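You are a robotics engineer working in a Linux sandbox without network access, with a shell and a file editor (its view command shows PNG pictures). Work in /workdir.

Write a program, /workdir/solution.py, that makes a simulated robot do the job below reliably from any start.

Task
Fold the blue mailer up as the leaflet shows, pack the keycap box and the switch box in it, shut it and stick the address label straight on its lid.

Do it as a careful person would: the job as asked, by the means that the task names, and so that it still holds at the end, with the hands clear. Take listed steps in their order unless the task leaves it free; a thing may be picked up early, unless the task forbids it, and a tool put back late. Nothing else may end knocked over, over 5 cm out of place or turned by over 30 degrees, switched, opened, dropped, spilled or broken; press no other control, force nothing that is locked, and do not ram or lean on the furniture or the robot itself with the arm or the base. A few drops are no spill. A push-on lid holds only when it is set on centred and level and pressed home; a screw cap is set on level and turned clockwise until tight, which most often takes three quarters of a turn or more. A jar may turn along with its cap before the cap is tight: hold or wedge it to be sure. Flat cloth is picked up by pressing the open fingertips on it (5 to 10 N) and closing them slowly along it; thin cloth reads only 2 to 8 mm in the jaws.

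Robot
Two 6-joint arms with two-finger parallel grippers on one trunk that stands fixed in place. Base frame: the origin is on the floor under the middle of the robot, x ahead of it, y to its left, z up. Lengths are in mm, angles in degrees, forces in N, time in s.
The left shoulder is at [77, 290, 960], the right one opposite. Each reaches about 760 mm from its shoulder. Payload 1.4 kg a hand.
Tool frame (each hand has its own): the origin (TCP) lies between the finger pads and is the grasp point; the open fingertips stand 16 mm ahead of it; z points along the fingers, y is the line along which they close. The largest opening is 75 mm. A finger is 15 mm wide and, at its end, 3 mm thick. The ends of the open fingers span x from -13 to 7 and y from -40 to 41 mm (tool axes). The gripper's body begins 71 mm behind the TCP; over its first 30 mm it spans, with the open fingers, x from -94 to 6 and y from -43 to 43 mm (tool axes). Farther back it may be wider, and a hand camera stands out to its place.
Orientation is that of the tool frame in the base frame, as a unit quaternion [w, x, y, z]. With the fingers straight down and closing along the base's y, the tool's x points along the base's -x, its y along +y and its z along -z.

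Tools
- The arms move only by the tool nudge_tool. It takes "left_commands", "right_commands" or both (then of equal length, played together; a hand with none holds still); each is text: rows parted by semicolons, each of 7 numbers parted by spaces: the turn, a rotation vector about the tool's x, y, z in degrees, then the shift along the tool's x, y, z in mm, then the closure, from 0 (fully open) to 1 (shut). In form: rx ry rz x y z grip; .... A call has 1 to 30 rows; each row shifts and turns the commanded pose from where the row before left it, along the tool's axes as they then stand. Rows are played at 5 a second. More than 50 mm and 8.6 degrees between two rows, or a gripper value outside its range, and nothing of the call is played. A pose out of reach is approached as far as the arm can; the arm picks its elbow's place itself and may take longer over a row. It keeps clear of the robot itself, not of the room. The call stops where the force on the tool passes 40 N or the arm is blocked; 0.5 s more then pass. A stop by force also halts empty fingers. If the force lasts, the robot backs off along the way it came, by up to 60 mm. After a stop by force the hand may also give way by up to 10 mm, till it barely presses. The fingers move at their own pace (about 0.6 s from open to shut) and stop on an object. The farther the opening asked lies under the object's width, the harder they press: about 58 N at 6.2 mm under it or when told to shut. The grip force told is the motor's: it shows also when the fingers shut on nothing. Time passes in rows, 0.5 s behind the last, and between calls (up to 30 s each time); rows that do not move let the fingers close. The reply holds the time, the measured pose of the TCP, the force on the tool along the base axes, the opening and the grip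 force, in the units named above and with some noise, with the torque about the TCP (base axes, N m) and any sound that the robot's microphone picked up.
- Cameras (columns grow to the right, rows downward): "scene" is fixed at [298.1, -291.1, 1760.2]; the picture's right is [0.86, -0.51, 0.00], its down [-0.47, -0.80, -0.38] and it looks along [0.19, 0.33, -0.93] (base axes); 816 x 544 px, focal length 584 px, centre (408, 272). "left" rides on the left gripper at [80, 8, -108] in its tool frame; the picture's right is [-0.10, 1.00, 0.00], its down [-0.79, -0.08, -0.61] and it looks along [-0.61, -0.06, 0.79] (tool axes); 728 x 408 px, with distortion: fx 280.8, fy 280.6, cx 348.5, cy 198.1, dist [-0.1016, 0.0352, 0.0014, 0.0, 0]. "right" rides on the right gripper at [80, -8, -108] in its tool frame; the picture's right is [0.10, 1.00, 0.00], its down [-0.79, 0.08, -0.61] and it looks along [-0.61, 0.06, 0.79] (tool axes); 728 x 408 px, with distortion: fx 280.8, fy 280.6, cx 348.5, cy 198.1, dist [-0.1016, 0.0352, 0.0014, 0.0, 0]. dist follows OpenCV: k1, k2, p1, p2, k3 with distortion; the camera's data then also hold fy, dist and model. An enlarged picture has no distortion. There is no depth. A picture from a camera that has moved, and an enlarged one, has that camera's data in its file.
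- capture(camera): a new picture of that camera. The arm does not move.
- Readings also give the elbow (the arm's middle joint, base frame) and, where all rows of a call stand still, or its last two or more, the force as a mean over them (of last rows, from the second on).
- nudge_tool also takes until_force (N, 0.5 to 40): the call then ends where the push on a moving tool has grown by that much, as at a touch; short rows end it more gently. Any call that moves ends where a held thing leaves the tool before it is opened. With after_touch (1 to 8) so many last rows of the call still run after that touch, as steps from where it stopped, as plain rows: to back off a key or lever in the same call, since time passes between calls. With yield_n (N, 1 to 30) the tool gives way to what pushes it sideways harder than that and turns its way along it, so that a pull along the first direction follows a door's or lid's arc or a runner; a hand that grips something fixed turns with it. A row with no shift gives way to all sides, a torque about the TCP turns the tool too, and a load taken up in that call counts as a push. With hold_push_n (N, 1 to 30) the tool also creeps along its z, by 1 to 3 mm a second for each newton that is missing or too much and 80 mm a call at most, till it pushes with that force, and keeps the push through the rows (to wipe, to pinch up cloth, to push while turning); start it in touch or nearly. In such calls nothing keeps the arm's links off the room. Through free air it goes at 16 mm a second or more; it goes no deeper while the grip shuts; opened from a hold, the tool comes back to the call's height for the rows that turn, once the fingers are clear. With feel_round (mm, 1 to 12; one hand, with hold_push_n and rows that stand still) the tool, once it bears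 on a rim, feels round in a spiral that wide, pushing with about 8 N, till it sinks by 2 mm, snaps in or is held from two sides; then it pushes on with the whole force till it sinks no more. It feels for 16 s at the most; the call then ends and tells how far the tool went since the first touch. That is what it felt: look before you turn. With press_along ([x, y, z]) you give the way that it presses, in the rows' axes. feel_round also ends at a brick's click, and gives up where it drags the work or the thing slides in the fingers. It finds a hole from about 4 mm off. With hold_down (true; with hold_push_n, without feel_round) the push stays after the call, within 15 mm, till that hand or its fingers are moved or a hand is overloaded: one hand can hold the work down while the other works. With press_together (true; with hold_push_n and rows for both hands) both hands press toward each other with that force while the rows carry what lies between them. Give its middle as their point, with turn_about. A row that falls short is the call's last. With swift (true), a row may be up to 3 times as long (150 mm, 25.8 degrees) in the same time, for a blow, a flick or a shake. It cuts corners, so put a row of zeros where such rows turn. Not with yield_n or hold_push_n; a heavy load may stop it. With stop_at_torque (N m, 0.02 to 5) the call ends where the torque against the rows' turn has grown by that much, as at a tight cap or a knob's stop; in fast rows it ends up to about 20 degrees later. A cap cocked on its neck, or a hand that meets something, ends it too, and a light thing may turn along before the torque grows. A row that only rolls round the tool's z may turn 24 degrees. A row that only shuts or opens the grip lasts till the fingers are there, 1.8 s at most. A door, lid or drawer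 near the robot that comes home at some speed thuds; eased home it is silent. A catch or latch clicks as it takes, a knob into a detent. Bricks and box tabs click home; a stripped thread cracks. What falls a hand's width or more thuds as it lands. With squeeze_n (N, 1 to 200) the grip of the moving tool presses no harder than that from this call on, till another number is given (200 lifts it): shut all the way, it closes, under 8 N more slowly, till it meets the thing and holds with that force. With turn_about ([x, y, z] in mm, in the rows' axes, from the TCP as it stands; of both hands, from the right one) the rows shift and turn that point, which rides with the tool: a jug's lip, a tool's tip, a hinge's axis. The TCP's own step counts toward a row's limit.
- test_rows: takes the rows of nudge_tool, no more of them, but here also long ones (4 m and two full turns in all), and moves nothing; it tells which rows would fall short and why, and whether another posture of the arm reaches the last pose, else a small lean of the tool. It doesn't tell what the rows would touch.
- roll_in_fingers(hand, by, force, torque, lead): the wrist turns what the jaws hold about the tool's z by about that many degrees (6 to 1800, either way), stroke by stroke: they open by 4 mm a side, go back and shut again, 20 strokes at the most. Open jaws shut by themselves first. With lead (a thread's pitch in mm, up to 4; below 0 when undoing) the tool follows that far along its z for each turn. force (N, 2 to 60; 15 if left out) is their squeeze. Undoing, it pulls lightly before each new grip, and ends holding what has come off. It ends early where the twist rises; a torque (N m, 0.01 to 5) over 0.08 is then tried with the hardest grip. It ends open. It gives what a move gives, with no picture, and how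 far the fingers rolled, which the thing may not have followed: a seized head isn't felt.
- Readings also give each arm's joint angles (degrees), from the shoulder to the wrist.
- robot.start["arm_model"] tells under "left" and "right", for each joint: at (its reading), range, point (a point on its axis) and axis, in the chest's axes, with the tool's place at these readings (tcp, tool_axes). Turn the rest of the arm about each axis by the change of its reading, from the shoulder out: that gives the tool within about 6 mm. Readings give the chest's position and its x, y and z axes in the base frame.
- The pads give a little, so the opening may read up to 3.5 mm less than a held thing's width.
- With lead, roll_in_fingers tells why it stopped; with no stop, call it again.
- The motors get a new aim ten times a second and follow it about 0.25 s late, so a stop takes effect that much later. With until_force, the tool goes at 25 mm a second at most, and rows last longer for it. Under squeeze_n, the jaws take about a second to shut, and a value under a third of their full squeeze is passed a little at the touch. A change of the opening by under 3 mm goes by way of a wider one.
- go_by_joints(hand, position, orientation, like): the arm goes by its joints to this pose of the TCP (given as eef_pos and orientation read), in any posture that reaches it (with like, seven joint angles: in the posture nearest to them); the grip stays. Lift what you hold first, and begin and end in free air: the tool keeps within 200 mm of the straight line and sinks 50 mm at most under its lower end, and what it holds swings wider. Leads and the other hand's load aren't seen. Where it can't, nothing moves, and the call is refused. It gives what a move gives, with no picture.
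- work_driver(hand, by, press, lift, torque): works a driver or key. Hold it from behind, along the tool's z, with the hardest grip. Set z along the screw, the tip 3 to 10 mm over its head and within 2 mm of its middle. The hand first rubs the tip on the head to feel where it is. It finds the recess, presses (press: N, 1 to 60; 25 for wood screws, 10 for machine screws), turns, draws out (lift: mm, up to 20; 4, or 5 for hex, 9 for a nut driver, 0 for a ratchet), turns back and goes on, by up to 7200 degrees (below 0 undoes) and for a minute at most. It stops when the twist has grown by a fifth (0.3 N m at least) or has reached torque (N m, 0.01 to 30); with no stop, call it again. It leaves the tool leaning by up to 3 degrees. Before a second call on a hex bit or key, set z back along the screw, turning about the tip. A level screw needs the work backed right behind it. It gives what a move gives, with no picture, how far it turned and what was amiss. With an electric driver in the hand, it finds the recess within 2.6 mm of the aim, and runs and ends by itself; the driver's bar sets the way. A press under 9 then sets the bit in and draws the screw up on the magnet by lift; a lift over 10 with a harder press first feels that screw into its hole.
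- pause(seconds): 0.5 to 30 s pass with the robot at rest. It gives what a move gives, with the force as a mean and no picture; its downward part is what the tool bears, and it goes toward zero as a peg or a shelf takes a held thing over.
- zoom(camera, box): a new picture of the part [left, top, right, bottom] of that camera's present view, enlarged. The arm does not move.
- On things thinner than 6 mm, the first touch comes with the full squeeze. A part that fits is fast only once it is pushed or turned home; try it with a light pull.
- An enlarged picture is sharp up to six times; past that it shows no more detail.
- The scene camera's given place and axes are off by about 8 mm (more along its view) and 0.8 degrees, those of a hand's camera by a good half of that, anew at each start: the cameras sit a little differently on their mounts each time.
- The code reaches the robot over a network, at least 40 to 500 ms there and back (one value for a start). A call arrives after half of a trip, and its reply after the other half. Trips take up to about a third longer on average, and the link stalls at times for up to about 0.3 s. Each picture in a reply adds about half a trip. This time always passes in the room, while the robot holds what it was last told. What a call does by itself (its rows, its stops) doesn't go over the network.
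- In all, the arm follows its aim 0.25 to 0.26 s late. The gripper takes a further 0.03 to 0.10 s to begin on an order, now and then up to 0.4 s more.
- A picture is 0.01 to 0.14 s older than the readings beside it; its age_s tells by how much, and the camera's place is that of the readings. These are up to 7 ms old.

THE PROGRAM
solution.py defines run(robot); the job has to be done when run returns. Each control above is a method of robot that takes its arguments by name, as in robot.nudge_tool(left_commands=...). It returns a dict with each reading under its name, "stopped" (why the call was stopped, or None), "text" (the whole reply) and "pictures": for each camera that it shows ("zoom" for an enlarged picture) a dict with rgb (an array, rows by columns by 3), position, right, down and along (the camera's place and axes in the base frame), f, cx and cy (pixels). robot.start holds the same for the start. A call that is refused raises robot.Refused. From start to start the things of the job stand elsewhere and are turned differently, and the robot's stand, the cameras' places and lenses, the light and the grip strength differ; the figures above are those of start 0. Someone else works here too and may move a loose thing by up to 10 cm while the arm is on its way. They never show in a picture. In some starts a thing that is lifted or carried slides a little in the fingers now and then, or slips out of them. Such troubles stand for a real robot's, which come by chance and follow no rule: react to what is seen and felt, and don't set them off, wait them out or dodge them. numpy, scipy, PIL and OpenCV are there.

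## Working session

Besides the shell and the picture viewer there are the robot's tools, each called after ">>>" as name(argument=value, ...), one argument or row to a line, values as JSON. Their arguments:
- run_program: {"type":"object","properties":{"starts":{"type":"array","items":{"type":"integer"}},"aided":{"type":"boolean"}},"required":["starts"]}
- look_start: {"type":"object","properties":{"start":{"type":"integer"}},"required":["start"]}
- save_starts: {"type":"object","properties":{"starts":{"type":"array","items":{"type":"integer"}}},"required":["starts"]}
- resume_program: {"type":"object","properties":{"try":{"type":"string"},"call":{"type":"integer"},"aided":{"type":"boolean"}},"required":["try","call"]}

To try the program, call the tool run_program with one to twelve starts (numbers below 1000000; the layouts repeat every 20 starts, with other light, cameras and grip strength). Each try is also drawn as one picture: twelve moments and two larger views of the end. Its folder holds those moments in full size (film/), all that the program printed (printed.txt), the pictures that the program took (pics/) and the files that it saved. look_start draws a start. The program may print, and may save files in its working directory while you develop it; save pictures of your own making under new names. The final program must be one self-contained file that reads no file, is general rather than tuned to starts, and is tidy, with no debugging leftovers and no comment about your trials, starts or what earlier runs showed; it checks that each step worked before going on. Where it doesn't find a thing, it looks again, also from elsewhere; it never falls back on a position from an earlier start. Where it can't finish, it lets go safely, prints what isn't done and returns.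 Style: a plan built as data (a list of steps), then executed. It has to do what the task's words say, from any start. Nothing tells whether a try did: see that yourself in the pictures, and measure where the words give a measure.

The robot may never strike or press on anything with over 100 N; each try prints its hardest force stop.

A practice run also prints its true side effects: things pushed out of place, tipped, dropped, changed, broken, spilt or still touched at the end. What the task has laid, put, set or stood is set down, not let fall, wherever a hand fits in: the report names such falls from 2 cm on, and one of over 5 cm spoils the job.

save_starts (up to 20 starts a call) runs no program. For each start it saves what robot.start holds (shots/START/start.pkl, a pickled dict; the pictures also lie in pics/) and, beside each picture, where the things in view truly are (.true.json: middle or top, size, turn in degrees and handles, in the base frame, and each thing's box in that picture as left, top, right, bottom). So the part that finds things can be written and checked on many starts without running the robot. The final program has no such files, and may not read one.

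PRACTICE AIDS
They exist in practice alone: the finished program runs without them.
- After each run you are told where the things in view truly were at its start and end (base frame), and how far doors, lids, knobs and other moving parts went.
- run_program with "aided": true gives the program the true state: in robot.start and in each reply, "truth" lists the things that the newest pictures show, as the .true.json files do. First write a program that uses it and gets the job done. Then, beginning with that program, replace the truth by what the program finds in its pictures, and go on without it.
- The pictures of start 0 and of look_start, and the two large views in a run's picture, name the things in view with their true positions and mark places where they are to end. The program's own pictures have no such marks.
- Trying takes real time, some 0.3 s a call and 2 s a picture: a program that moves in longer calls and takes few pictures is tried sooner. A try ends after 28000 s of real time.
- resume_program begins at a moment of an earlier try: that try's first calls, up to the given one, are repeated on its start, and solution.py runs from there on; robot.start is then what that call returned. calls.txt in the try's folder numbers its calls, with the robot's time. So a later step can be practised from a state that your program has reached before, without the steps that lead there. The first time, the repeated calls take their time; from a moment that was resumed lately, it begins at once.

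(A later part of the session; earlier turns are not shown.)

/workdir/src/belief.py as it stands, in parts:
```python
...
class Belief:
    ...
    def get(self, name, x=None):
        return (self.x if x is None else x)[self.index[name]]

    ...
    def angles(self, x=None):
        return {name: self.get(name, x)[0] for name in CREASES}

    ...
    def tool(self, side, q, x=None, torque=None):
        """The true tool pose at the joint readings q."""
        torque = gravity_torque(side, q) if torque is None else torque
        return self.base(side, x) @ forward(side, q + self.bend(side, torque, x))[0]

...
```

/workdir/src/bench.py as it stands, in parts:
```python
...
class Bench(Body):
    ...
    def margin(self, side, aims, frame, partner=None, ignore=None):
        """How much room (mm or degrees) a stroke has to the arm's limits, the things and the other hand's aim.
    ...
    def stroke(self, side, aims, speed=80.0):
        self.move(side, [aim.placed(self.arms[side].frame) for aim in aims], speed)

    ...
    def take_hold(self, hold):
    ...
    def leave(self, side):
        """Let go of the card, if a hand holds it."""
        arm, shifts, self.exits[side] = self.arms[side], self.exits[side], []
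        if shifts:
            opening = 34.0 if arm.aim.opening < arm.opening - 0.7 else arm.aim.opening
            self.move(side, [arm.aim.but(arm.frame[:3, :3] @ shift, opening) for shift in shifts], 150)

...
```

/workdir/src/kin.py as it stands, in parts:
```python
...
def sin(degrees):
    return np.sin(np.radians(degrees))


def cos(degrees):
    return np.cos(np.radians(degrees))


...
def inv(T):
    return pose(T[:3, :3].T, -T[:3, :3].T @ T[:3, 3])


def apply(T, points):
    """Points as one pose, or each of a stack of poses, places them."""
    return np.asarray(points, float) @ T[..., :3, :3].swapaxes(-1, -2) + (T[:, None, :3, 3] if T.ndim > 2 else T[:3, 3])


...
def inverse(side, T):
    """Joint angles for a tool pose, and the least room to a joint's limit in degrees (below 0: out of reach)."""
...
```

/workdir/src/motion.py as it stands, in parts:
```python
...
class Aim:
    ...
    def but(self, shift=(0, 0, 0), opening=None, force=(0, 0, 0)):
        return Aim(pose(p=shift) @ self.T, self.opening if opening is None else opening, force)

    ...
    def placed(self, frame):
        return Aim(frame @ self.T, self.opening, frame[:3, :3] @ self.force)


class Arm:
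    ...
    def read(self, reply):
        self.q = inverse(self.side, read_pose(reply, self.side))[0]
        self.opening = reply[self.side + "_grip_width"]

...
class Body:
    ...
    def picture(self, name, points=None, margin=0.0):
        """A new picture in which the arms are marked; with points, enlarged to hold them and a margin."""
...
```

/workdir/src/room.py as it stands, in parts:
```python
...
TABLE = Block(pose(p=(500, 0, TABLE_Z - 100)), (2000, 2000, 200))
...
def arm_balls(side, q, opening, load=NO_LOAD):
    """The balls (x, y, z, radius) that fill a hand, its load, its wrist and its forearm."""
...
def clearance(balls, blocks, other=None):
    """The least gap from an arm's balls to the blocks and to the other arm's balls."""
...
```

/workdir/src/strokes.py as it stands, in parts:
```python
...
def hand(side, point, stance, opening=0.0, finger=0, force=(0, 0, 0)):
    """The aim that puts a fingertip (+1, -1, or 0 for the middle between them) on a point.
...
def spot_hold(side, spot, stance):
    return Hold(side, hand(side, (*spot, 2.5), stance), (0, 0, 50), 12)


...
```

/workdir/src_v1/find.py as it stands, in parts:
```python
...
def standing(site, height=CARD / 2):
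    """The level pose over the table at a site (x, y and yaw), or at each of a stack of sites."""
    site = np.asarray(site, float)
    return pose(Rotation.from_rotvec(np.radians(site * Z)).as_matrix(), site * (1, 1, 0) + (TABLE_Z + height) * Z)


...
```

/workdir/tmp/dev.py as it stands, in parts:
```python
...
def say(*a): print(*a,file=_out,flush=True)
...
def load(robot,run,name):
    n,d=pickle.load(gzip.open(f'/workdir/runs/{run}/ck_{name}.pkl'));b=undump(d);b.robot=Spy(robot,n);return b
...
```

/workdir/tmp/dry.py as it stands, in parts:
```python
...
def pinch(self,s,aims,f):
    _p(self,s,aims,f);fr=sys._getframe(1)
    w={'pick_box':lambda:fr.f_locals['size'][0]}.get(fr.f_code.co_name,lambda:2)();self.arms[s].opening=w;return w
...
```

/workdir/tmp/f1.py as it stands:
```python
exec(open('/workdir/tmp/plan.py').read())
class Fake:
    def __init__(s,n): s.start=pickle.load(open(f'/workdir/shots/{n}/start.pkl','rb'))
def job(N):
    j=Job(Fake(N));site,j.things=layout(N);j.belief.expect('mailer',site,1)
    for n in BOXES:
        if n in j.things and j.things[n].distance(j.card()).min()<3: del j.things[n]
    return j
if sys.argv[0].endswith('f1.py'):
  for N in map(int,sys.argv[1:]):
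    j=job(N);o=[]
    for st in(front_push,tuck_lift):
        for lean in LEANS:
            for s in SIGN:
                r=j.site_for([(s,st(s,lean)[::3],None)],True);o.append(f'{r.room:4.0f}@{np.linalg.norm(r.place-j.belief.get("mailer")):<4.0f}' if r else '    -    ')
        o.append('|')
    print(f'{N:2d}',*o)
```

```bash
cd /workdir; cat runs/$(ls runs|tail -1)/log.txt
```

```text
   chose (((100,5),(0,32,0)),3,'right')
  35 l 80/123 307,54,-88 err 4,0,-0 
   site 350,70,-88 7
  38 s 197/219 331,67,-89 err 5,4,0 
   site 350,70,-89 7
  40 s 187/203 342,69,-89 err 5,4,0 
   site 342,69,-89 5
  43 l 148/166 341,69,-89 err 4,4,0 
  46 r 106/114 341,68,-89 err 4,3,0 
saved 46
variant 22 -7 3.4
   48 above [ -15.3 -117.8   26.6] front 0.2 [337.  65. 741.] -89.0 0
   51 push [ -11.2 -112.5   -2.3] front 0.2 [337.  65. 741.] -89.0 0
   53 0 [ -13.5 -103.2   -0.4] front 0.3 [337.  65. 742.] -88.0 0
   55 8 [ -13.6 -103.     2.7] front 0.4 [337.  65. 741.] -88.0 0
   57 14 [-22.3 -86.7  15.9] front 0.4 [337.  65. 741.] -88.0 0
   59 20 [-22.2 -85.   21.2] front 0.4 [337.  65. 741.] -88.0 0
   61 26 [-22.1 -82.1  26.2] front 0.4 [337.  65. 741.] -88.0 0
   63 32 [-21.8 -77.1  34.1] front 0.4 [337.  65. 741.] -88.0 0
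   65 38 [-21.6 -71.4  40.2] front 0.4 [337.  65. 741.] -88.0 0
variant 3 -7 3.4
   67 above [ -15.5 -117.2   29.3] front 0.4 [337.  65. 741.] -88.0 0
   70 push [ -12.4 -105.4   -1.6] front 0.4 [337.  65. 741.] -88.0 0
   72 0 [ -12.5 -104.2   -1.4] front 0.4 [337.  65. 742.] -88.0 0
   74 8 [ -12.9 -103.6    0.4] front 1.2 [338.  65. 742.] -88.0 0
   76 14 [ -12.9 -103.1    7.2] front 5.6 [338.  65. 744.] -88.0 2
   78 20 [-12.8 -94.4  12.9] front 0.2 [339.  65. 742.] -88.0 0
   80 26 [-19.4 -83.3  26. ] front 0.2 [339.  65. 742.] -88.0 0
   82 32 [-20.1 -80.5  29.9] front 0.2 [339.  65. 742.] -88.0 0
   84 38 [-21.1 -74.6  36.7] front 0.2 [339.  65. 742.] -88.0 0
variant 3 -3.5 3.4
   86 above [ -20.1 -116.5   28.2] front 0.2 [339.  65. 742.] -88.0 0
   89 push [ -12.1 -103.9   -2. ] front 0.2 [339.  65. 742.] -88.0 0
   91 0 [ -12.3 -103.2   -1.9] front 0.2 [339.  65. 742.] -88.0 0
   93 8 [ -12.7 -102.6    1.7] front 2.2 [339.  65. 742.] -88.0 0
   95 14 [-15.3 -94.1  12.3] front 0.8 [339.  65. 741.] -88.0 0
   97 20 [-19.6 -87.3  17.3] front 0.8 [339.  65. 741.] -88.0 0
   99 26 [-20.5 -84.3  22.8] front 0.8 [339.  65. 741.] -88.0 0
   101 32 [-21.3 -80.1  30. ] front 0.8 [339.  65. 741.] -88.0 0
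   103 38 [-19.9 -75.   35.8] front 0.8 [339.  65. 741.] -88.0 0
```

```bash
cd /workdir; grep -n -A22 "def nip" src_v1/strokes.py | head -50; grep -n -A32 "def raise_flap" src_v1/job.py; for d in runs/07[2-6]_*; do echo $d $(sed -n '/^## 4/,$p' $d/log.txt | grep -oE "(front|tuck)=[-0-9/]+" | head -8); done
```

```text
65:def nip(side, flap, behind, tilt, span, opening, force):
66-    """One fingertip on the card behind a flap's crease, the other a span away from it at the flap's edge."""
67-    x, finger = {"front": (25, 1), "tuck": (0, -1)}[flap]
68-    point = (x, PANELS[flap][1][1] + finger * behind, 1.5)
69-    return hand(side, point, (90, finger * tilt, 0), span, finger).but(opening=opening, force=-force * Z)
70-
71-
72-def front_push(side):
73-    return [hand(side, on("front", 15, -94, {"front": angle}, 4), (90, -24, 25), force=force * np.array([0, sin(angle), cos(angle)]))
74-            for angle, force in ((55, 0), (75, 0), (95, 2), (115, 2), (135, 2), (155, 4.5))]
75-
76-
77-def lid_arc(side):
78-    """The jaws hold the tuck flap's foot and lead it round the back wall's crease, pulling the lid straight."""
79-    way = []
80-    for angle, tilt, pull in ((0, 18, 0), (10, 18, 0), (25, 18, 0), (45, 18, 0), (60, 18, 0.5), (75, 18, 0.5), (92, 18, 0.5),
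81-                              (105, 18, 1), (120, 32, 1), (130, 36, 1.2), (140, 41, 1.5), (150, 43, 1.5)):
82-        outward, onward = np.array([[0, cos(angle), sin(angle)], [0, -sin(angle), cos(angle)]])
83-        point = (20, 50.5 - 8 * sin(tilt), 8 * cos(tilt)) + 154.2 * outward
84-        way.append(hand(side, point, (90, -tilt, 5), force=(pull * outward + onward) * (angle > 0)))
85-    return way
86-
87-
97:    def raise_flap(self, side, flap, tilt):
98-        """Nip a flap between its edge and its crease and lever it up by tilting the hand, a little higher each time."""
99-        def aim(*state):
100-            return nip(side, flap, *state)
101-
102-        strokes = [aim(15, -3, JAWS, JAWS, 0).but(40 * Z), aim(15, -3, JAWS, JAWS, 0), aim(1, tilt, 50, JAWS, 0), aim(1, tilt, 0, 0, 0)]
103-        for count in range(10):
104-            angle = self.angle(flap)
105-            if angle > 62:
106-                return
107-            if not count or self.margin(side, strokes, self.belief.mailer()) < 0:
108-                self.bring([(side, strokes + [stroke.but(12 * Y) for stroke in strokes], None)])
109-            width = WIDTHS[flap] * cos(angle)
110-            behind, level = min(JAWS - width - (8.5 if angle > 8 else 5.5), 15), -3 if angle < 4 else -1
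111-            down = aim(behind, level, JAWS, JAWS, 13)
112-            above = down.but((30 + angle / 2) * Z)
113-            if not count:
114-                self.approach(side, [above])
115-            self.reach(side, [above])
116-            self.stroke(side, [down.but(z * Z) for z in (20, 6, 1)] + [down], 100)
117-            behind -= 3
118-            span = self.pinch(side, [aim(behind, level, width + behind, 0, 13)] * 3, 8)
119-            caught = angle > 30 or span > width - 8
120-            if caught:
121-                way = []
122-                for share in np.arange(1, 7) / 6:
123-                    rest = behind * max(0, 1 - 1.5 * share)
124-                    way.append(aim(rest + 1, tilt * share, (width + rest) * (1 - 0.5 * share * (angle > 33)), 0, min(13, 17 - 11 * share)))
125-                span = self.pinch(side, way, 8)
126-                span = self.pinch(side, [aim(1, tilt, span, 0, 5)] * 3, 8)
127-            if span < 8 and angle > 25:
128-                self.wait(2)
129-                self.stroke(side, [aim(1, 0, span, 0, 3)] + [aim(14, 0, 40, 40, 0).but(z * Z) for z in (6, 75)], 150)
runs/072_start10
runs/073_start10
runs/074_start10
runs/075_start10
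runs/076_start0
runs/076_start1
runs/076_start2
runs/076_start3 front=7/8 front=17/16 front=23/23 front=31/52 front=52/52 front=72/71 front=72/68 tuck=4/2
runs/076_start4 front=4/2 front=10/8 front=13/10 front=10/10 front=13/11 front=10/10 front=14/13 front=8/11
runs/076_start5 front=8/0 front=8/0 front=2/0 front=9/0 front=2/0 front=10/0 front=2/-0 front=10/0
runs/076_start6
runs/076_start7 front=8/0 front=1/-0
runs/076_start8
runs/076_start9 front=7/6 front=11/10 front=14/13 front=18/17 front=27/28 front=36/37 front=72/71 tuck=8/0
```

```bash
cd /workdir; cat > tmp/t.py <<'E'
exec(open('/workdir/tmp/f1.py').read())
j=job(10);M=standing((365,85,-88));j.things={}
for spot,st in(((65,10),(0,45,0)),((60,12),(0,50,-5)),((50,12),(0,55,-5)),((60,12),(90,0,55)),((60,12),(90,10,60)),((60,12),(30,48,15)),((60,12),(-20,48,-20))):
    h=hand('left',(*spot,2.5),st,force=(0,-3.5,-13));o=[]
    for lean in(3,22,32):
        for x in(-22,-35,-50):
            o.append(min(j.margin('right',[hand('right',(x,-50.5-56.6*cos(a),56.6*sin(a)),(90,-7,lean),75,-1,(0,p,0))],M,h) for a,p in((0,8),(25,7),(45,4))))
    print(spot,st,np.round(o),round(j.margin('left',[h],M)),round(clearance(arm_balls('left',inverse('left',M@h.T)[0],0)[30:],[TABLE])))
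E
python3 tmp/t.py
```

```text
(65, 10) (0, 45, 0) [ -5. -16. -26.  31.  24.  14.  51.  42.  34.] 40 22
(60, 12) (0, 50, -5) [  4.  -6. -17.  41.  34.  23.  56.  52.  43.] 35 18
(50, 12) (0, 55, -5) [  6.  -3. -12.  44.  37.  27.  56.  53.  45.] 30 11
(60, 12) (90, 0, 55) [-37. -38. -50. -12. -17. -22.   4.  -3. -10.] 31 -11
(60, 12) (90, 10, 60) [-34. -35. -34.  -4.  -9. -16.  16.   7.  -0.] 25 -24
(60, 12) (30, 48, 15) [ 2. -0. -4. 37. 31. 25. 55. 48. 40.] 35 19
(60, 12) (-20, 48, -20) [ -9. -20. -31.  29.  19.   7.  51.  40.  28.] 34 3
```

```bash
cd /workdir; cat > tmp/r.py <<'E'

def run(robot):
    b=load(robot,'087_start10','x');side='right'
    b.leave('left');h=spot_hold('left',(60,12),(15,48,8));b.stroke(side,[hand(side,(-45,-117,45),(90,-7,15),75,-1)]);b.take_hold(h)
    for lean,tilt,push in((15,-7,8),(15,-12,8),(15,-3.5,9)):
      try:
        say('variant',lean,tilt,push)
        def aim(y,z,p=0,d=0): return hand(side,(-48,-107.1+y,z-1.5+5*sin(lean)),(90,tilt,lean),75,-1,(0,p,-d))
        def rep(l):
            b.picture(side);m=b.robot.fresh['blue mailer'];T=inv(b.arms[side].frame)@b.tool(side)
            c=apply(T,[(x,y,16) for x in(6,-6) for y in(-37.5,37.5)]);c=c[c[:,1]<c[:,1].mean()]
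            say('  ',b.robot.n,l,c[0],'front',b.robot.angles().get('front'),np.round(m['centre'],1),m['yaw'],m['tilt'])
        b.stroke(side,[aim(-10,30)]);rep('above')
        if b.robot.angles().get('front',0)>5: break
        b.stroke('left',[h.aim.but(1.5*Z,force=(0,-3.5,-13))])
        b.stroke(side,[aim(-10,8),aim(-10,0,0,1.5)],50)
        b.stroke(side,[aim(0,0,push,1.5)]*3,50);rep('push')
        for z in(8,14,20,26,32,38): b.stroke(side,[aim(56.6-np.sqrt(56.6**2-z*z),z,push*(1-z/80))],50);rep(z)
      except Trouble as e: say(e)
E
./mk tmp/r.py
```

```text
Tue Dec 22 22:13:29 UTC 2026
```

>>> resume_program(
  try="087_start10",
  call=46,
  aided=true,
)

```text
start 10: the program ran to its end; ended at 127 s after 59 calls; force stops 0; side effects: post box is still touched; picture: runs/088_start10/film.png
truly, at the start (base frame, mm): blue mailer middle [302.0, 50.0, 741.0], turned -88.0 degrees; keycap box middle [575.0, 260.0, 748.0], turned -105.0 degrees; blue mailer inside top [306.0, 50.0, 743.0], turned -88.0 degrees; switch box middle [386.0, -183.0, 748.0], turned -41.0 degrees; address label middle [466.0, -133.0, 815.0], turned -86.0 degrees; blue mailer left back ear middle [377.0, 151.0, 741.0], turned to 0.0 degrees (shut 90.0, open 0.0); blue mailer left wall top middle [298.0, 191.0, 741.0], turned to -0.0 degrees (shut 90.0, open 0.0); blue mailer left outer wall middle [299.0, 159.0, 741.0], turned to -0.0 degrees (shut 90.0, open 0.0); blue mailer left inner wall middle [297.0, 222.0, 741.0], turned to -0.0 degrees (shut 90.0, open 0.0); blue mailer right inner wall middle [307.0, -121.0, 741.0], turned to -0.0 degrees (shut 90.0, open 0.0); blue mailer right wall top middle [306.0, -90.0, 741.0], turned to -0.0 degrees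 (shut 90.0, open 0.0); label feeder middle [509.0, -130.0, 777.0], turned -86.0 degrees; blue mailer left lid wing middle [456.0, 145.0, 741.0], turned to 0.0 degrees (shut 90.0, open 0.0); blue mailer right outer wall middle [305.0, -59.0, 741.0], turned to -0.0 degrees (shut 90.0, open 0.0); blue mailer right back ear middle [383.0, -46.0, 741.0], turned to 0.0 degrees (shut 90.0, open 0.0); blue mailer left front ear middle [222.0, 147.0, 741.0], turned to -0.0 degrees (shut 90.0, open 0.0)
truly, at the end (base frame, mm): blue mailer middle [338.0, 65.0, 741.0], turned -88.0 degrees; keycap box middle [575.0, 260.0, 748.0], turned -105.0 degrees; blue mailer inside top [342.0, 65.0, 743.0], turned -88.0 degrees; switch box middle [386.0, -183.0, 748.0], turned -41.0 degrees; address label middle [466.0, -133.0, 815.0], turned -86.0 degrees; blue mailer left outer wall middle [334.0, 174.0, 742.0], turned to 0.1 degrees (shut 90.0, open 0.0); blue mailer left wall top middle [333.0, 205.0, 742.0], turned to 0.1 degrees (shut 90.0, open 0.0); blue mailer left back ear middle [412.0, 166.0, 742.0], turned to 0.1 degrees (shut 90.0, open 0.0); blue mailer front wall middle [260.0, 62.0, 742.0], turned to 0.0 degrees (shut 90.0, open 0.0); blue mailer left front ear middle [257.0, 160.0, 742.0], turned to 0.0 degrees (shut 90.0, open 0.0); blue mailer left inner wall middle [332.0, 236.0, 742.0], turned to 0.0 degrees (shut 90.0, open 0.0); blue mailer back wall middle [417.0, 68.0, 742.0], turned to 0.0 degrees (shut 90.0, open 0.0); blue mailer left lid wing middle [491.0, 160.0, 742.0], turned to 0.1 degrees (shut 90.0, open 0.0); blue mailer lid middle [495.0, 71.0, 742.0], turned to -0.0 degrees (shut 90.0, open 0.0); blue mailer right front ear middle [264.0, -37.0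, 742.0], turned to 0.1 degrees (shut 90.0, open 0.0); blue mailer right outer wall middle [342.0, -44.0, 742.0], turned to 0.1 degrees (shut 90.0, open 0.0)
truly, parts that move: blue mailer left back ear turns from 90 (shut) to 0 (open) degrees: 0 at the start, 0 to 0.1 on the way, 0.1 at the end; blue mailer left wall top turns from 90 (shut) to 0 (open) degrees: -0 at the start, -0 to 0.1 on the way, 0.1 at the end; blue mailer left outer wall turns from 90 (shut) to 0 (open) degrees: -0 at the start, -0 to 0.2 on the way, 0.1 at the end; blue mailer left inner wall turns from 90 (shut) to 0 (open) degrees: -0 at the start, -0 to -0 on the way, 0 at the end; blue mailer right inner wall turns from 90 (shut) to 0 (open) degrees: -0 at the start, -0 to -0 on the way, -0 at the end; blue mailer right wall top turns from 90 (shut) to 0 (open) degrees: -0 at the start, -0 to -0 on the way, 0 at the end; blue mailer left lid wing turns from 90 (shut) to 0 (open) degrees: 0 at the start, 0 to 0.1 on the way, 0.1 at the end; blue mailer right outer wall turns from 90 (shut) to 0 (open) degrees: -0 at the start, -0 to 0.1 on the way, 0.1 at the end
```

```bash
cd /workdir; cat runs/$(ls runs|tail -1)/log.txt
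```

```text
  50 l 90/106 341,68,-89 err 4,3,0 
variant 15 -7 8
   53 above [ -44.6 -117.6   30.7] front 0.2 [337.  65. 741.] -89.0 0
   57 push [ -39.1 -101.9   -1.5] front 0.3 [337.  65. 741.] -89.0 0
   59 8 [ -39.6 -101.5    3.4] front 3.7 [337.  65. 741.] -89.0 0
   61 14 [ -39.6 -101.4    6. ] front 6.9 [337.  65. 741.] -89.0 0
   63 20 [ -39.  -101.2   10.5] front 6.3 [337.  65. 741.] -88.0 0
   65 26 [-46.1 -68.3  29.9] front 0.0 [337.  65. 741.] -88.0 0
   67 32 [-48.7 -66.3  34.7] front 0.0 [337.  65. 741.] -88.0 0
   69 38 [-47.9 -64.6  41.4] front 0.0 [337.  65. 741.] -88.0 0
variant 15 -12 8
   71 above [ -42.3 -117.2   25.6] front 0.0 [337.  65. 741.] -88.0 0
   75 push [ -39.1 -101.9   -1. ] front 0.0 [338.  65. 741.] -88.0 0
   77 8 [ -39.3 -101.5    1.7] front 1.8 [338.  65. 741.] -88.0 0
   79 14 [ -39.3 -101.6    6.3] front 6.4 [338.  65. 741.] -88.0 0
   81 20 [-42.4 -73.1  22.5] front 0.1 [338.  65. 741.] -88.0 0
   83 26 [-46.2 -69.   28.7] front 0.1 [338.  65. 741.] -88.0 0
   85 32 [-46.4 -67.6  33.9] front 0.1 [338.  65. 741.] -88.0 0
   87 38 [-45.9 -65.9  38.9] front 0.1 [338.  65. 741.] -88.0 0
variant 15 -3.5 9
   89 above [ -42.5 -113.1   29.4] front 0.1 [338.  65. 741.] -88.0 0
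   93 push [ -37.  -101.3   -1.7] front 0.1 [338.  65. 741.] -88.0 0
   95 8 [ -37.4 -101.1    1.8] front 2.7 [338.  65. 741.] -88.0 0
   97 14 [ -37.3 -101.     5.2] front 6.0 [338.  65. 741.] -88.0 0
   99 20 [ -37.1 -100.4   10.5] front 11.3 [338.  65. 741.] -88.0 0
   101 26 [-41.3 -74.4  19.2] front 0.0 [338.  65. 741.] -88.0 0
   103 32 [-49.2 -63.   33.3] front 0.0 [338.  65. 741.] -88.0 0
   105 38 [-47.  -61.8  38.1] front 0.0 [338.  65. 741.] -88.0 0
```

```bash
cd /workdir; python3 - <<'E'
s=open('tmp/r.py').read()
s=s.replace("for lean,tilt,push in((15,-7,8),(15,-12,8),(15,-3.5,9)):","for lean,tilt,push in((15,-3.5,4),(15,-3.5,6),(15,-3.5,9),(15,-2.5,11),(15,-3.5,9)):")
s=s.replace("for z in(8,14,20,26,32,38): b.stroke(side,[aim(56.6-np.sqrt(56.6**2-z*z),z,push*(1-z/80))],50);rep(z)","b.stroke(side,[aim(56.6-np.sqrt(56.6**2-z*z),z,push*(1-z/80)) for z in(22,38)],200);rep('up')")
open('tmp/r.py','w').write(s)
E
./mk tmp/r.py
```

```text
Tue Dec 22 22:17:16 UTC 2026
```

>>> resume_program(
  try="087_start10",
  call=46,
  aided=true,
)

```text
start 10: the program ran to its end; ended at 121 s after 45 calls; force stops 0; side effects: post box is still touched; picture: runs/089_start10/film.png
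truly, at the start (base frame, mm): blue mailer middle [302.0, 50.0, 741.0], turned -88.0 degrees; keycap box middle [575.0, 260.0, 748.0], turned -105.0 degrees; blue mailer inside top [306.0, 50.0, 743.0], turned -88.0 degrees; switch box middle [386.0, -183.0, 748.0], turned -41.0 degrees; address label middle [466.0, -133.0, 815.0], turned -86.0 degrees; blue mailer left back ear middle [377.0, 151.0, 741.0], turned to 0.0 degrees (shut 90.0, open 0.0); blue mailer left wall top middle [298.0, 191.0, 741.0], turned to -0.0 degrees (shut 90.0, open 0.0); blue mailer left outer wall middle [299.0, 159.0, 741.0], turned to -0.0 degrees (shut 90.0, open 0.0); blue mailer left inner wall middle [297.0, 222.0, 741.0], turned to -0.0 degrees (shut 90.0, open 0.0); blue mailer right inner wall middle [307.0, -121.0, 741.0], turned to -0.0 degrees (shut 90.0, open 0.0); blue mailer right wall top middle [306.0, -90.0, 741.0], turned to -0.0 degrees (shut 90.0, open 0.0); label feeder middle [509.0, -130.0, 777.0], turned -86.0 degrees; blue mailer left lid wing middle [456.0, 145.0, 741.0], turned to 0.0 degrees (shut 90.0, open 0.0); blue mailer right outer wall middle [305.0, -59.0, 741.0], turned to -0.0 degrees (shut 90.0, open 0.0); blue mailer right back ear middle [383.0, -46.0, 741.0], turned to 0.0 degrees (shut 90.0, open 0.0); blue mailer left front ear middle [222.0, 147.0, 741.0], turned to -0.0 degrees (shut 90.0, open 0.0)
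truly, at the end (base frame, mm): blue mailer middle [342.0, 64.0, 741.0], turned -87.0 degrees; keycap box middle [575.0, 260.0, 748.0], turned -105.0 degrees; blue mailer inside top [346.0, 65.0, 743.0], turned -87.0 degrees; switch box middle [386.0, -183.0, 748.0], turned -41.0 degrees; address label middle [466.0, -133.0, 815.0], turned -86.0 degrees; blue mailer left outer wall middle [336.0, 173.0, 742.0], turned to 0.2 degrees (shut 90.0, open 0.0); blue mailer left wall top middle [334.0, 205.0, 742.0], turned to 0.1 degrees (shut 90.0, open 0.0); blue mailer left back ear middle [414.0, 168.0, 742.0], turned to 0.2 degrees (shut 90.0, open 0.0); blue mailer front wall middle [264.0, 60.0, 742.0], turned to 0.1 degrees (shut 90.0, open 0.0); blue mailer left front ear middle [259.0, 158.0, 742.0], turned to 0.1 degrees (shut 90.0, open 0.0); blue mailer left inner wall middle [332.0, 236.0, 742.0], turned to 0.0 degrees (shut 90.0, open 0.0); blue mailer back wall middle [421.0, 69.0, 742.0], turned to 0.0 degrees (shut 90.0, open 0.0); blue mailer left lid wing middle [493.0, 163.0, 742.0], turned to 0.1 degrees (shut 90.0, open 0.0); blue mailer lid middle [499.0, 74.0, 742.0], turned to -0.0 degrees (shut 90.0, open 0.0); blue mailer right front ear middle [271.0, -39.0, 742.0], turned to 0.2 degrees (shut 90.0, open 0.0); blue mailer right outer wall middle [349.0, -44.0, 742.0], turned to 0.1 degrees (shut 90.0, open 0.0)
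truly, parts that move: blue mailer left back ear turns from 90 (shut) to 0 (open) degrees: 0 at the start, 0 to 0.2 on the way, 0.2 at the end; blue mailer left wall top turns from 90 (shut) to 0 (open) degrees: -0 at the start, -0 to 0.1 on the way, 0.1 at the end; blue mailer left outer wall turns from 90 (shut) to 0 (open) degrees: -0 at the start, -0 to 0.2 on the way, 0.2 at the end; blue mailer left inner wall turns from 90 (shut) to 0 (open) degrees: -0 at the start, -0 to -0 on the way, 0 at the end; blue mailer right inner wall turns from 90 (shut) to 0 (open) degrees: -0 at the start, -0 to -0 on the way, -0 at the end; blue mailer right wall top turns from 90 (shut) to 0 (open) degrees: -0 at the start, -0 to -0 on the way, -0 at the end; blue mailer left lid wing turns from 90 (shut) to 0 (open) degrees: 0 at the start, 0 to 0.1 on the way, 0.1 at the end; blue mailer right outer wall turns from 90 (shut) to 0 (open) degrees: -0 at the start, -0 to 0.1 on the way, 0.1 at the end
```

```bash
cd /workdir; cat runs/$(ls runs|tail -1)/log.txt
```

```text
  50 l 93/111 341,68,-89 err 4,3,0 
variant 15 -3.5 4
   53 above [ -42.9 -117.4   29.5] front 0.2 [337.  65. 741.] -89.0 0
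   57 push [ -39. -104.   -2.] front 0.1 [337.  65. 741.] -89.0 0
   59 up [-46.9 -81.7  38.3] front 0.4 [337.  65. 741.] -89.0 0
variant 15 -3.5 6
   61 above [ -39.8 -116.4   25.3] front 0.4 [337.  65. 741.] -89.0 0
   65 push [ -37.3 -102.8   -2.1] front 0.1 [337.  65. 741.] -89.0 0
   67 up [-43.5 -76.4  38.2] front 0.0 [337.  65. 741.] -89.0 0
variant 15 -3.5 9
   69 above [ -39.5 -115.8   24.5] front 0.0 [337.  65. 741.] -89.0 0
   73 push [ -37.5 -100.8   -1.8] front 0.1 [338.  65. 741.] -88.0 0
   75 up [-44.4 -67.3  33.9] front 0.0 [339.  64. 741.] -88.0 0
variant 15 -2.5 11
   77 above [ -43.6 -118.3   26.5] front 0.0 [339.  64. 741.] -88.0 0
   81 push [-38.3 -99.   -2. ] front 0.0 [340.  64. 741.] -88.0 0
   83 up [-44.4 -60.4  42.4] front 0.1 [341.  64. 741.] -87.0 0
variant 15 -3.5 9
   85 above [ -39.4 -115.2   25.1] front 0.1 [341.  64. 741.] -87.0 0
   89 push [-38.7 -98.3  -1.9] front 0.2 [342.  64. 741.] -87.0 0
   91 up [-46.6 -62.7  38.4] front 0.1 [342.  64. 741.] -87.0 0
```

```bash
cd /workdir; cat > tmp/r.py <<'E'

def run(robot):
    b=load(robot,'087_start10','x');side='right'
    b.leave('left');h=spot_hold('left',(60,12),(15,52,8));b.stroke(side,[hand(side,(-45,-117,45),(90,-7,15),75,-1)]);b.take_hold(h)
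    def rep(l):
        b.picture(side);m=b.robot.fresh['blue mailer'];T=inv(b.arms[side].frame)@b.tool(side);w=b.arms[side].opening
        c=apply(T,[(6,y,16) for y in(-w/2,w/2)]);c=c[np.argsort(c[:,1])]
        say('  ',b.robot.n,l,c[0],c[1,2].round(1),'tilt',np.degrees(-np.arcsin(T[1,2])).round(),'w',w,'front',b.robot.angles().get('front'),np.round(m['centre'],1),m['yaw'],m['tilt'])
    for kind,x,lean,push in(('push',-30,15,8),('nip',25,0,8),('nip',25,0,12)):
      try:
        say('variant',kind,lean,push)
        def aim(a,y=0,z=0,p=0,d=0): return hand(side,(x,-50.5-56.6*cos(a)+y,56.6*sin(a)+z-1.5+5*sin(lean)),(90,-3.5+.72*a,lean),75,-1,(0,p*cos(a),-d-p*sin(a)))
        b.stroke(side,[b.arms[side].aim.placed(inv(b.arms[side].frame)).but(20*Z,75),aim(0,-10,30)]);rep('above')
        b.stroke('left',[h.aim.but(1.5*Z,force=(0,-3.5*(kind=='push'),-13))])
        if kind=='push':
            b.stroke(side,[aim(0,-10,8),aim(0,-10,0,0,1.5)]+[aim(0,0,0,push,1.5)]*3,50);rep('push')
            for a in(8,14,20,26,32): b.stroke(side,[aim(a,p=push)],50);rep(a)
        else:
            def nip(behind,tilt,span,op,f): return hand(side,(x,-50.5+behind,1.5),(90,tilt,0),span,1).but(opening=op,force=-f*Z)
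            d=nip(12,-3,75,75,13);b.stroke(side,[d.but(z*Z) for z in(20,6,1)]+[d],100);rep('down')
            w=b.pinch(side,[nip(12,-3,68,0,13)]*4,push);rep('shut')
            for t in(4,10,16,22,27): b.pinch(side,[nip(12,t,w,0,13)]*2,push);rep(t)
      except Trouble as e: say(e)
    b.stroke(side,[b.arms[side].aim.placed(inv(b.arms[side].frame)).but(20*Z,75),aim(0,-10,30)]);rep('above')
E
./mk tmp/r.py
```

```text
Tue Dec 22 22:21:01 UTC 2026
```

>>> resume_program(
  try="087_start10",
  call=46,
  aided=true,
)

```text
start 10: the program ran to its end; ended at 137 s after 56 calls; force stops 0; side effects: post box is still touched; picture: runs/090_start10/film.png
truly, at the start (base frame, mm): blue mailer middle [302.0, 50.0, 741.0], turned -88.0 degrees; keycap box middle [575.0, 260.0, 748.0], turned -105.0 degrees; blue mailer inside top [306.0, 50.0, 743.0], turned -88.0 degrees; switch box middle [386.0, -183.0, 748.0], turned -41.0 degrees; address label middle [466.0, -133.0, 815.0], turned -86.0 degrees; blue mailer left back ear middle [377.0, 151.0, 741.0], turned to 0.0 degrees (shut 90.0, open 0.0); blue mailer left wall top middle [298.0, 191.0, 741.0], turned to -0.0 degrees (shut 90.0, open 0.0); blue mailer left outer wall middle [299.0, 159.0, 741.0], turned to -0.0 degrees (shut 90.0, open 0.0); blue mailer left inner wall middle [297.0, 222.0, 741.0], turned to -0.0 degrees (shut 90.0, open 0.0); blue mailer right inner wall middle [307.0, -121.0, 741.0], turned to -0.0 degrees (shut 90.0, open 0.0); blue mailer right wall top middle [306.0, -90.0, 741.0], turned to -0.0 degrees (shut 90.0, open 0.0); label feeder middle [509.0, -130.0, 777.0], turned -86.0 degrees; blue mailer left lid wing middle [456.0, 145.0, 741.0], turned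 to 0.0 degrees (shut 90.0, open 0.0); blue mailer right outer wall middle [305.0, -59.0, 741.0], turned to -0.0 degrees (shut 90.0, open 0.0); blue mailer right back ear middle [383.0, -46.0, 741.0], turned to 0.0 degrees (shut 90.0, open 0.0); blue mailer left front ear middle [222.0, 147.0, 741.0], turned to -0.0 degrees (shut 90.0, open 0.0)
truly, at the end (base frame, mm): blue mailer middle [338.0, 65.0, 741.0], turned -88.0 degrees; keycap box middle [575.0, 260.0, 748.0], turned -105.0 degrees; blue mailer inside top [342.0, 65.0, 743.0], turned -88.0 degrees; switch box middle [386.0, -183.0, 748.0], turned -41.0 degrees; address label middle [466.0, -133.0, 815.0], turned -86.0 degrees; blue mailer left outer wall middle [335.0, 174.0, 741.0], turned to 0.0 degrees (shut 90.0, open 0.0); blue mailer front wall middle [261.0, 62.0, 749.0], turned to 14.9 degrees (shut 90.0, open 0.0); blue mailer left back ear middle [412.0, 167.0, 742.0], turned to 0.1 degrees (shut 90.0, open 0.0); blue mailer left wall top middle [333.0, 206.0, 742.0], turned to 0.1 degrees (shut 90.0, open 0.0); blue mailer right front ear middle [265.0, -36.0, 749.0], turned to 0.2 degrees (shut 90.0, open 0.0); blue mailer left front ear middle [258.0, 161.0, 748.0], turned to 0.0 degrees (shut 90.0, open 0.0); blue mailer back wall middle [417.0, 68.0, 742.0], turned to 0.0 degrees (shut 90.0, open 0.0); blue mailer left inner wall middle [332.0, 237.0, 742.0], turned to 0.0 degrees (shut 90.0, open 0.0); blue mailer right outer wall middle [342.0, -44.0, 742.0], turned to 0.6 degrees (shut 90.0, open 0.0); blue mailer left lid wing middle [492.0, 160.0, 742.0], turned to 0.1 degrees (shut 90.0, open 0.0); blue mailer right wall top middle [343.0, -76.0, 742.0], turned to -0.0 degrees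 (shut 90.0, open 0.0)
truly, parts that move: blue mailer left back ear turns from 90 (shut) to 0 (open) degrees: 0 at the start, 0 to 0.1 on the way, 0.1 at the end; blue mailer left wall top turns from 90 (shut) to 0 (open) degrees: -0 at the start, -0 to 0.1 on the way, 0.1 at the end; blue mailer left outer wall turns from 90 (shut) to 0 (open) degrees: -0 at the start, -0 to 0.2 on the way, 0 at the end; blue mailer left inner wall turns from 90 (shut) to 0 (open) degrees: -0 at the start, -0 to -0 on the way, 0 at the end; blue mailer right inner wall turns from 90 (shut) to 0 (open) degrees: -0 at the start, -0 to -0 on the way, -0 at the end; blue mailer right wall top turns from 90 (shut) to 0 (open) degrees: -0 at the start, -0 to -0 on the way, -0 at the end; blue mailer left lid wing turns from 90 (shut) to 0 (open) degrees: 0 at the start, 0 to 0.1 on the way, 0.1 at the end; blue mailer right outer wall turns from 90 (shut) to 0 (open) degrees: -0 at the start, -0 to 0.6 on the way, 0.6 at the end
```

```bash
cd /workdir; cat runs/$(ls runs|tail -1)/log.txt
```

```text
  50 l 85/108 341,69,-89 err 4,4,0 
variant push 15 8
   53 above [ -24.1 -117.4   29.2] 33.9 tilt -3.0 w 75.2 front 0.2 [336.  65. 741.] -89.0 0
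   56 push [ -21.7 -102.1   -2. ] 4.5 tilt -5.0 w 75.2 front 0.0 [338.  65. 741.] -88.0 0
   58 8 [ -21.2 -101.6    2.7] 1.4 tilt 1.0 w 75.2 front 5.2 [338.  65. 741.] -88.0 0
   60 14 [ -20.2 -100.6    7.8] 1.1 tilt 5.0 w 75.2 front 10.4 [338.  65. 741.] -88.0 0
   62 20 [-24.8 -58.7  12.5] 7.8 tilt 3.0 w 75.2 front 0.0 [339.  65. 741.] -88.0 0
   64 26 [-28.3 -52.5  11. ] 3.9 tilt 5.0 w 75.2 front 0.0 [339.  65. 741.] -88.0 0
   66 32 [-26.5 -51.3  13.8] 0.9 tilt 9.0 w 75.2 front 0.0 [339.  65. 741.] -88.0 0
variant nip 0 8
   68 above [  32.3 -118.    27.3] 31.5 tilt -3.0 w 75.2 front 0.0 [339.  65. 741.] -88.0 0
   71 down [  30.7 -117.2   -3.6] -1.0 tilt -2.0 w 75.1 front 0.0 [339.  65. 741.] -88.0 0
     right pinch 72 aim 25,-72,-0 is 26,-75,-2 lag [-0.3  3.9  1.5 -2.4 -1.9 -0. ] w 60.7 F -3,-2,11
   73 shut [  31.5 -105.7   -3.1] -0.9 tilt -2.0 w 60.7 front 0.1 [338.  65. 741.] -88.0 0
     right pinch 74 aim 25,-69,4 is 26,-75,1 lag [-1.   4.1  0.8 -3.1 -1.4 -1. ] w 60.3 F -5,-3,12
   75 4 [  31.9 -104.7    3.6] -0.9 tilt 4.0 w 60.3 front 7.1 [338.  65. 741.] -88.0 0
     right pinch 76 aim 25,-68,7 is 27,-74,4 lag [-1.   4.   0.8 -4.3 -0.6 -1.3] w 60.2 F -6,-4,14
   77 10 [  32.5 -103.8    9.8] -0.8 tilt 10.0 w 60.2 front 13.5 [338.  65. 741.] -88.0 0
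     right pinch 78 aim 25,-68,10 is 27,-73,8 lag [-1.   4.   0.9 -5.6  0.3 -1.4] w 59.7 F -7,-6,12
   79 16 [  32.6 -101.5   16.1] -0.6 tilt 16.0 w 59.7 front 20.2 [338.  65. 741.] -88.0 0
     right pinch 80 aim 25,-67,13 is 27,-73,11 lag [-1.   3.8  1.  -7.2  1.3 -1.8] w 56.5 F -6,-3,12
   81 22 [ 32.6 -98.9  21.5] -0.1 tilt 22.0 w 56.5 front 25.7 [339.  65. 741.] -88.0 0
     right pinch 82 aim 25,-66,15 is 27,-66,8 lag [-0.5  3.2  1.3 -7.4  1.8 -1.6] w 36.2 F -5,-7,10
   83 27 [ 32.5 -82.4  16.3] -0.2 tilt 27.0 w 36.2 front 7.0 [339.  65. 741.] -88.0 0
variant nip 0 12
   85 above [  32.5 -117.5   27.5] 31.8 tilt -3.0 w 74.8 front 7.1 [339.  65. 741.] -88.0 0
   88 down [  30.7 -117.    -3.6] -1.0 tilt -2.0 w 74.7 front 7.1 [339.  65. 741.] -88.0 0
     right pinch 89 aim 25,-72,-0 is 25,-76,-2 lag [-0.5  4.1  1.2 -2.  -2.  -0.2] w 61.2 F 0,0,12
   90 shut [  30.5 -106.4   -3. ] -0.5 tilt -2.0 w 61.2 front 7.3 [338.  65. 741.] -88.0 0
     right pinch 91 aim 25,-69,4 is 25,-77,1 lag [-1.   4.1  0.9 -3.2 -0.8 -1. ] w 55.7 F -6,-4,14
   92 4 [  31.1 -104.4    3.7] -0.9 tilt 5.0 w 55.7 front 14.9 [338.  65. 741.] -88.0 0
     right pinch 93 aim 25,-69,7 is 26,-77,4 lag [-1.1  4.2  0.4 -4.  -0.  -1.5] w 54.0 F -5,-3,14
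   94 10 [  31.5 -103.2    9.1] -0.7 tilt 11.0 w 54.0 front 20.1 [338.  65. 741.] -88.0 0
     right pinch 95 aim 25,-68,10 is 26,-76,7 lag [-1.1  4.2  0.3 -5.1  0.7 -1.7] w 53.9 F -6,-2,13
   96 16 [  32.  -101.4   14.8] -0.4 tilt 16.0 w 53.9 front 26.2 [338.  65. 741.] -88.0 0
     right pinch 97 aim 25,-67,13 is 27,-74,10 lag [-1.   3.6  1.2 -7.4  1.8 -1.5] w 53.3 F -6,-3,12
   98 22 [ 32.4 -98.7  20.7] -0.1 tilt 23.0 w 53.3 front 32.8 [338.  65. 741.] -88.0 0
     right pinch 99 aim 25,-66,15 is 27,-73,12 lag [-1.1  3.8  0.7 -8.1  2.  -1.8] w 52.9 F -8,-5,12
   100 27 [ 32.5 -96.5  24.6] 0.1 tilt 28.0 w 52.9 front 37.5 [338.  65. 741.] -88.0 0
   102 above [  31.7 -117.2   27.5] 31.7 tilt -3.0 w 75.3 front 14.9 [338.  65. 741.] -88.0 0
```

```bash
cd /workdir; B=076 ./show 4 5 | head -12;  B=076 ./show 4 7 | head -12; B=076 ./show 4 4 | head -12; B=076 ./show 5 3 9 | head -24
```

```text
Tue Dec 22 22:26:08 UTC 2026
=== runs/076_start5
## 4 raise the front wall call 27 t 30.6 cpu 4
   site 440,25,-45 0
  29 r 131/137 431,-83,-67 err 1,-7,-0 
   site 440,25,-45 0
  32 s UNSEEN 2/234 440,25,-45 err -1,23,16 
  36 l UNSEEN 1/94 440,25,-45 err -1,23,16 
     left pinch 39 aim -25,-74,-0 is -24,-85,-0 lag [-0.4  4.6  2.  -4.3  2.5 -0. ] w 54.1
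     left pinch 40 aim -25,-71,20 is -24,-70,11 lag [-0.4  1.7  0.  -1.7  2.6 -1.1] w 29.1
     left pinch 41 aim -25,-60,11 is -23,-58,2 lag [-0.7  1.6  0.4 -1.3  1.7 -0.9] w 0.0
  43 l UNSEEN 4/95 440,25,-45 err -7,15,17 front=8/0
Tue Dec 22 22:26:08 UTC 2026
=== runs/076_start7
## 4 raise the front wall call 29 t 39.5 cpu 4
   site 320,115,-75 16
  31 l 117/129 339,114,-94 err -5,-2,0 
   site 320,115,-75 16
  34 s UNSEEN 16/217 320,115,-75 err -5,-5,16 
  37 l UNSEEN 3/103 320,115,-75 err -5,-5,16 
     left pinch 40 aim -25,-74,-0 is -27,-76,1 lag [-0.1  2.9  1.1 -3.2 -0.3 -0.3] w 62.6
     left pinch 41 aim -25,-71,20 is -26,-64,18 lag [-0.2  1.7  0.2 -4.4 -0.2 -1.1] w 44.1
     left pinch 42 aim -25,-66,16 is -23,-58,10 lag [-0.1  1.1  0.4 -2.8  0.8 -0.6] w 18.3
  44 l UNSEEN 8/102 320,115,-75 err -3,-6,16 front=8/0
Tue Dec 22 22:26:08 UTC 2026
=== runs/076_start4
## 4 raise the front wall call 27 t 38.2 cpu 5
   site 335,-35,-60 14
  29 l 113/128 326,-39,-59 err 1,4,0 
   site 335,-35,-60 14
  32 s 215/266 335,-34,-58 err 1,4,-0 
  35 l 76/96 334,-34,-58 err 0,4,-0 
     left pinch 38 aim -25,-74,-0 is -25,-77,-2 lag [-0.3  3.9  2.2 -3.5  1.1 -0.3] w 62.3
     left pinch 39 aim -25,-71,20 is -22,-64,16 lag [ 0.1  2.1  0.7 -1.9  1.9 -1. ] w 40.3
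     left pinch 40 aim -25,-64,15 is -23,-56,3 lag [-0.2  1.2  0.6 -0.6  0.8 -0.8] w 0.0
  42 l 90/106 338,-33,-59 err 1,2,0 front=4/2
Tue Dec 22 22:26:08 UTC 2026
=== runs/076_start3
## 5 raise the tuck flap call 75 t 99.7 cpu 8
   site 290,85,-60 16
  77 l 107/114 352,93,-70 err -7,-1,-1 
   site 290,85,-60 16
  80 s 196/263 306,89,-64 err -6,-0,-0 front=72/68
  83 l 96/116 306,89,-64 err -5,-0,-0 
     left pinch 86 aim -0,224,-0 is 2,226,-2 lag [ 0.2  3.3  2.1 -2.4 -2.3  0.4] w 60.5
     left pinch 87 aim 0,220,20 is 0,213,15 lag [-0.3  2.6  0.9  1.4 -2.7  0.6] w 33.2
     left pinch 88 aim 0,215,14 is 0,210,8 lag [-0.1  2.   0.7  2.  -2.2  1.1] w 12.8
  90 l 98/115 307,90,-64 err -5,-0,-0 
     left pinch 93 aim 0,224,-0 is 2,225,-1 lag [ 0.2  3.7  1.3 -2.  -2.1  0.6] w 61.1
     left pinch 94 aim -0,220,20 is -1,214,16 lag [-0.2  2.6  0.9  1.6 -2.7  0.7] w 35.3
     left pinch 95 aim -0,216,15 is -1,212,8 lag [ 0.3  2.   0.7  1.8 -1.7  1. ] w 11.9
  97 l 98/116 307,90,-64 err -5,1,-0 tuck=4/2
     left pinch 100 aim 0,224,-0 is 4,226,-2 lag [ 0.1  3.   2.7 -2.8 -2.3  0. ] w 61.3
     left pinch 101 aim -0,220,20 is 1,215,16 lag [-0.4  2.4  1.1  1.8 -3.1  0.9] w 34.5
     left pinch 102 aim 0,215,14 is 1,210,6 lag [-0.2  1.5  1.2  1.7 -2.1  0.7] w 6.1
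  104 l 97/116 303,87,-65 err -5,1,-1 tuck=7/6
     left pinch 107 aim -0,224,1 is -3,222,-1 lag [ 0.6  2.9  2.5 -3.6 -0.9  0.5] w 63.9
     left pinch 108 aim -0,220,20 is -3,213,19 lag [-0.4  3.   1.   0.2 -3.8  0.6] w 45.8
     left pinch 109 aim -0,219,19 is -3,212,11 lag [-0.2  1.9  0.5  1.3 -2.1  0.9] w 19.3
  111 l 99/116 300,84,-65 err -5,1,0 tuck=14/14
```

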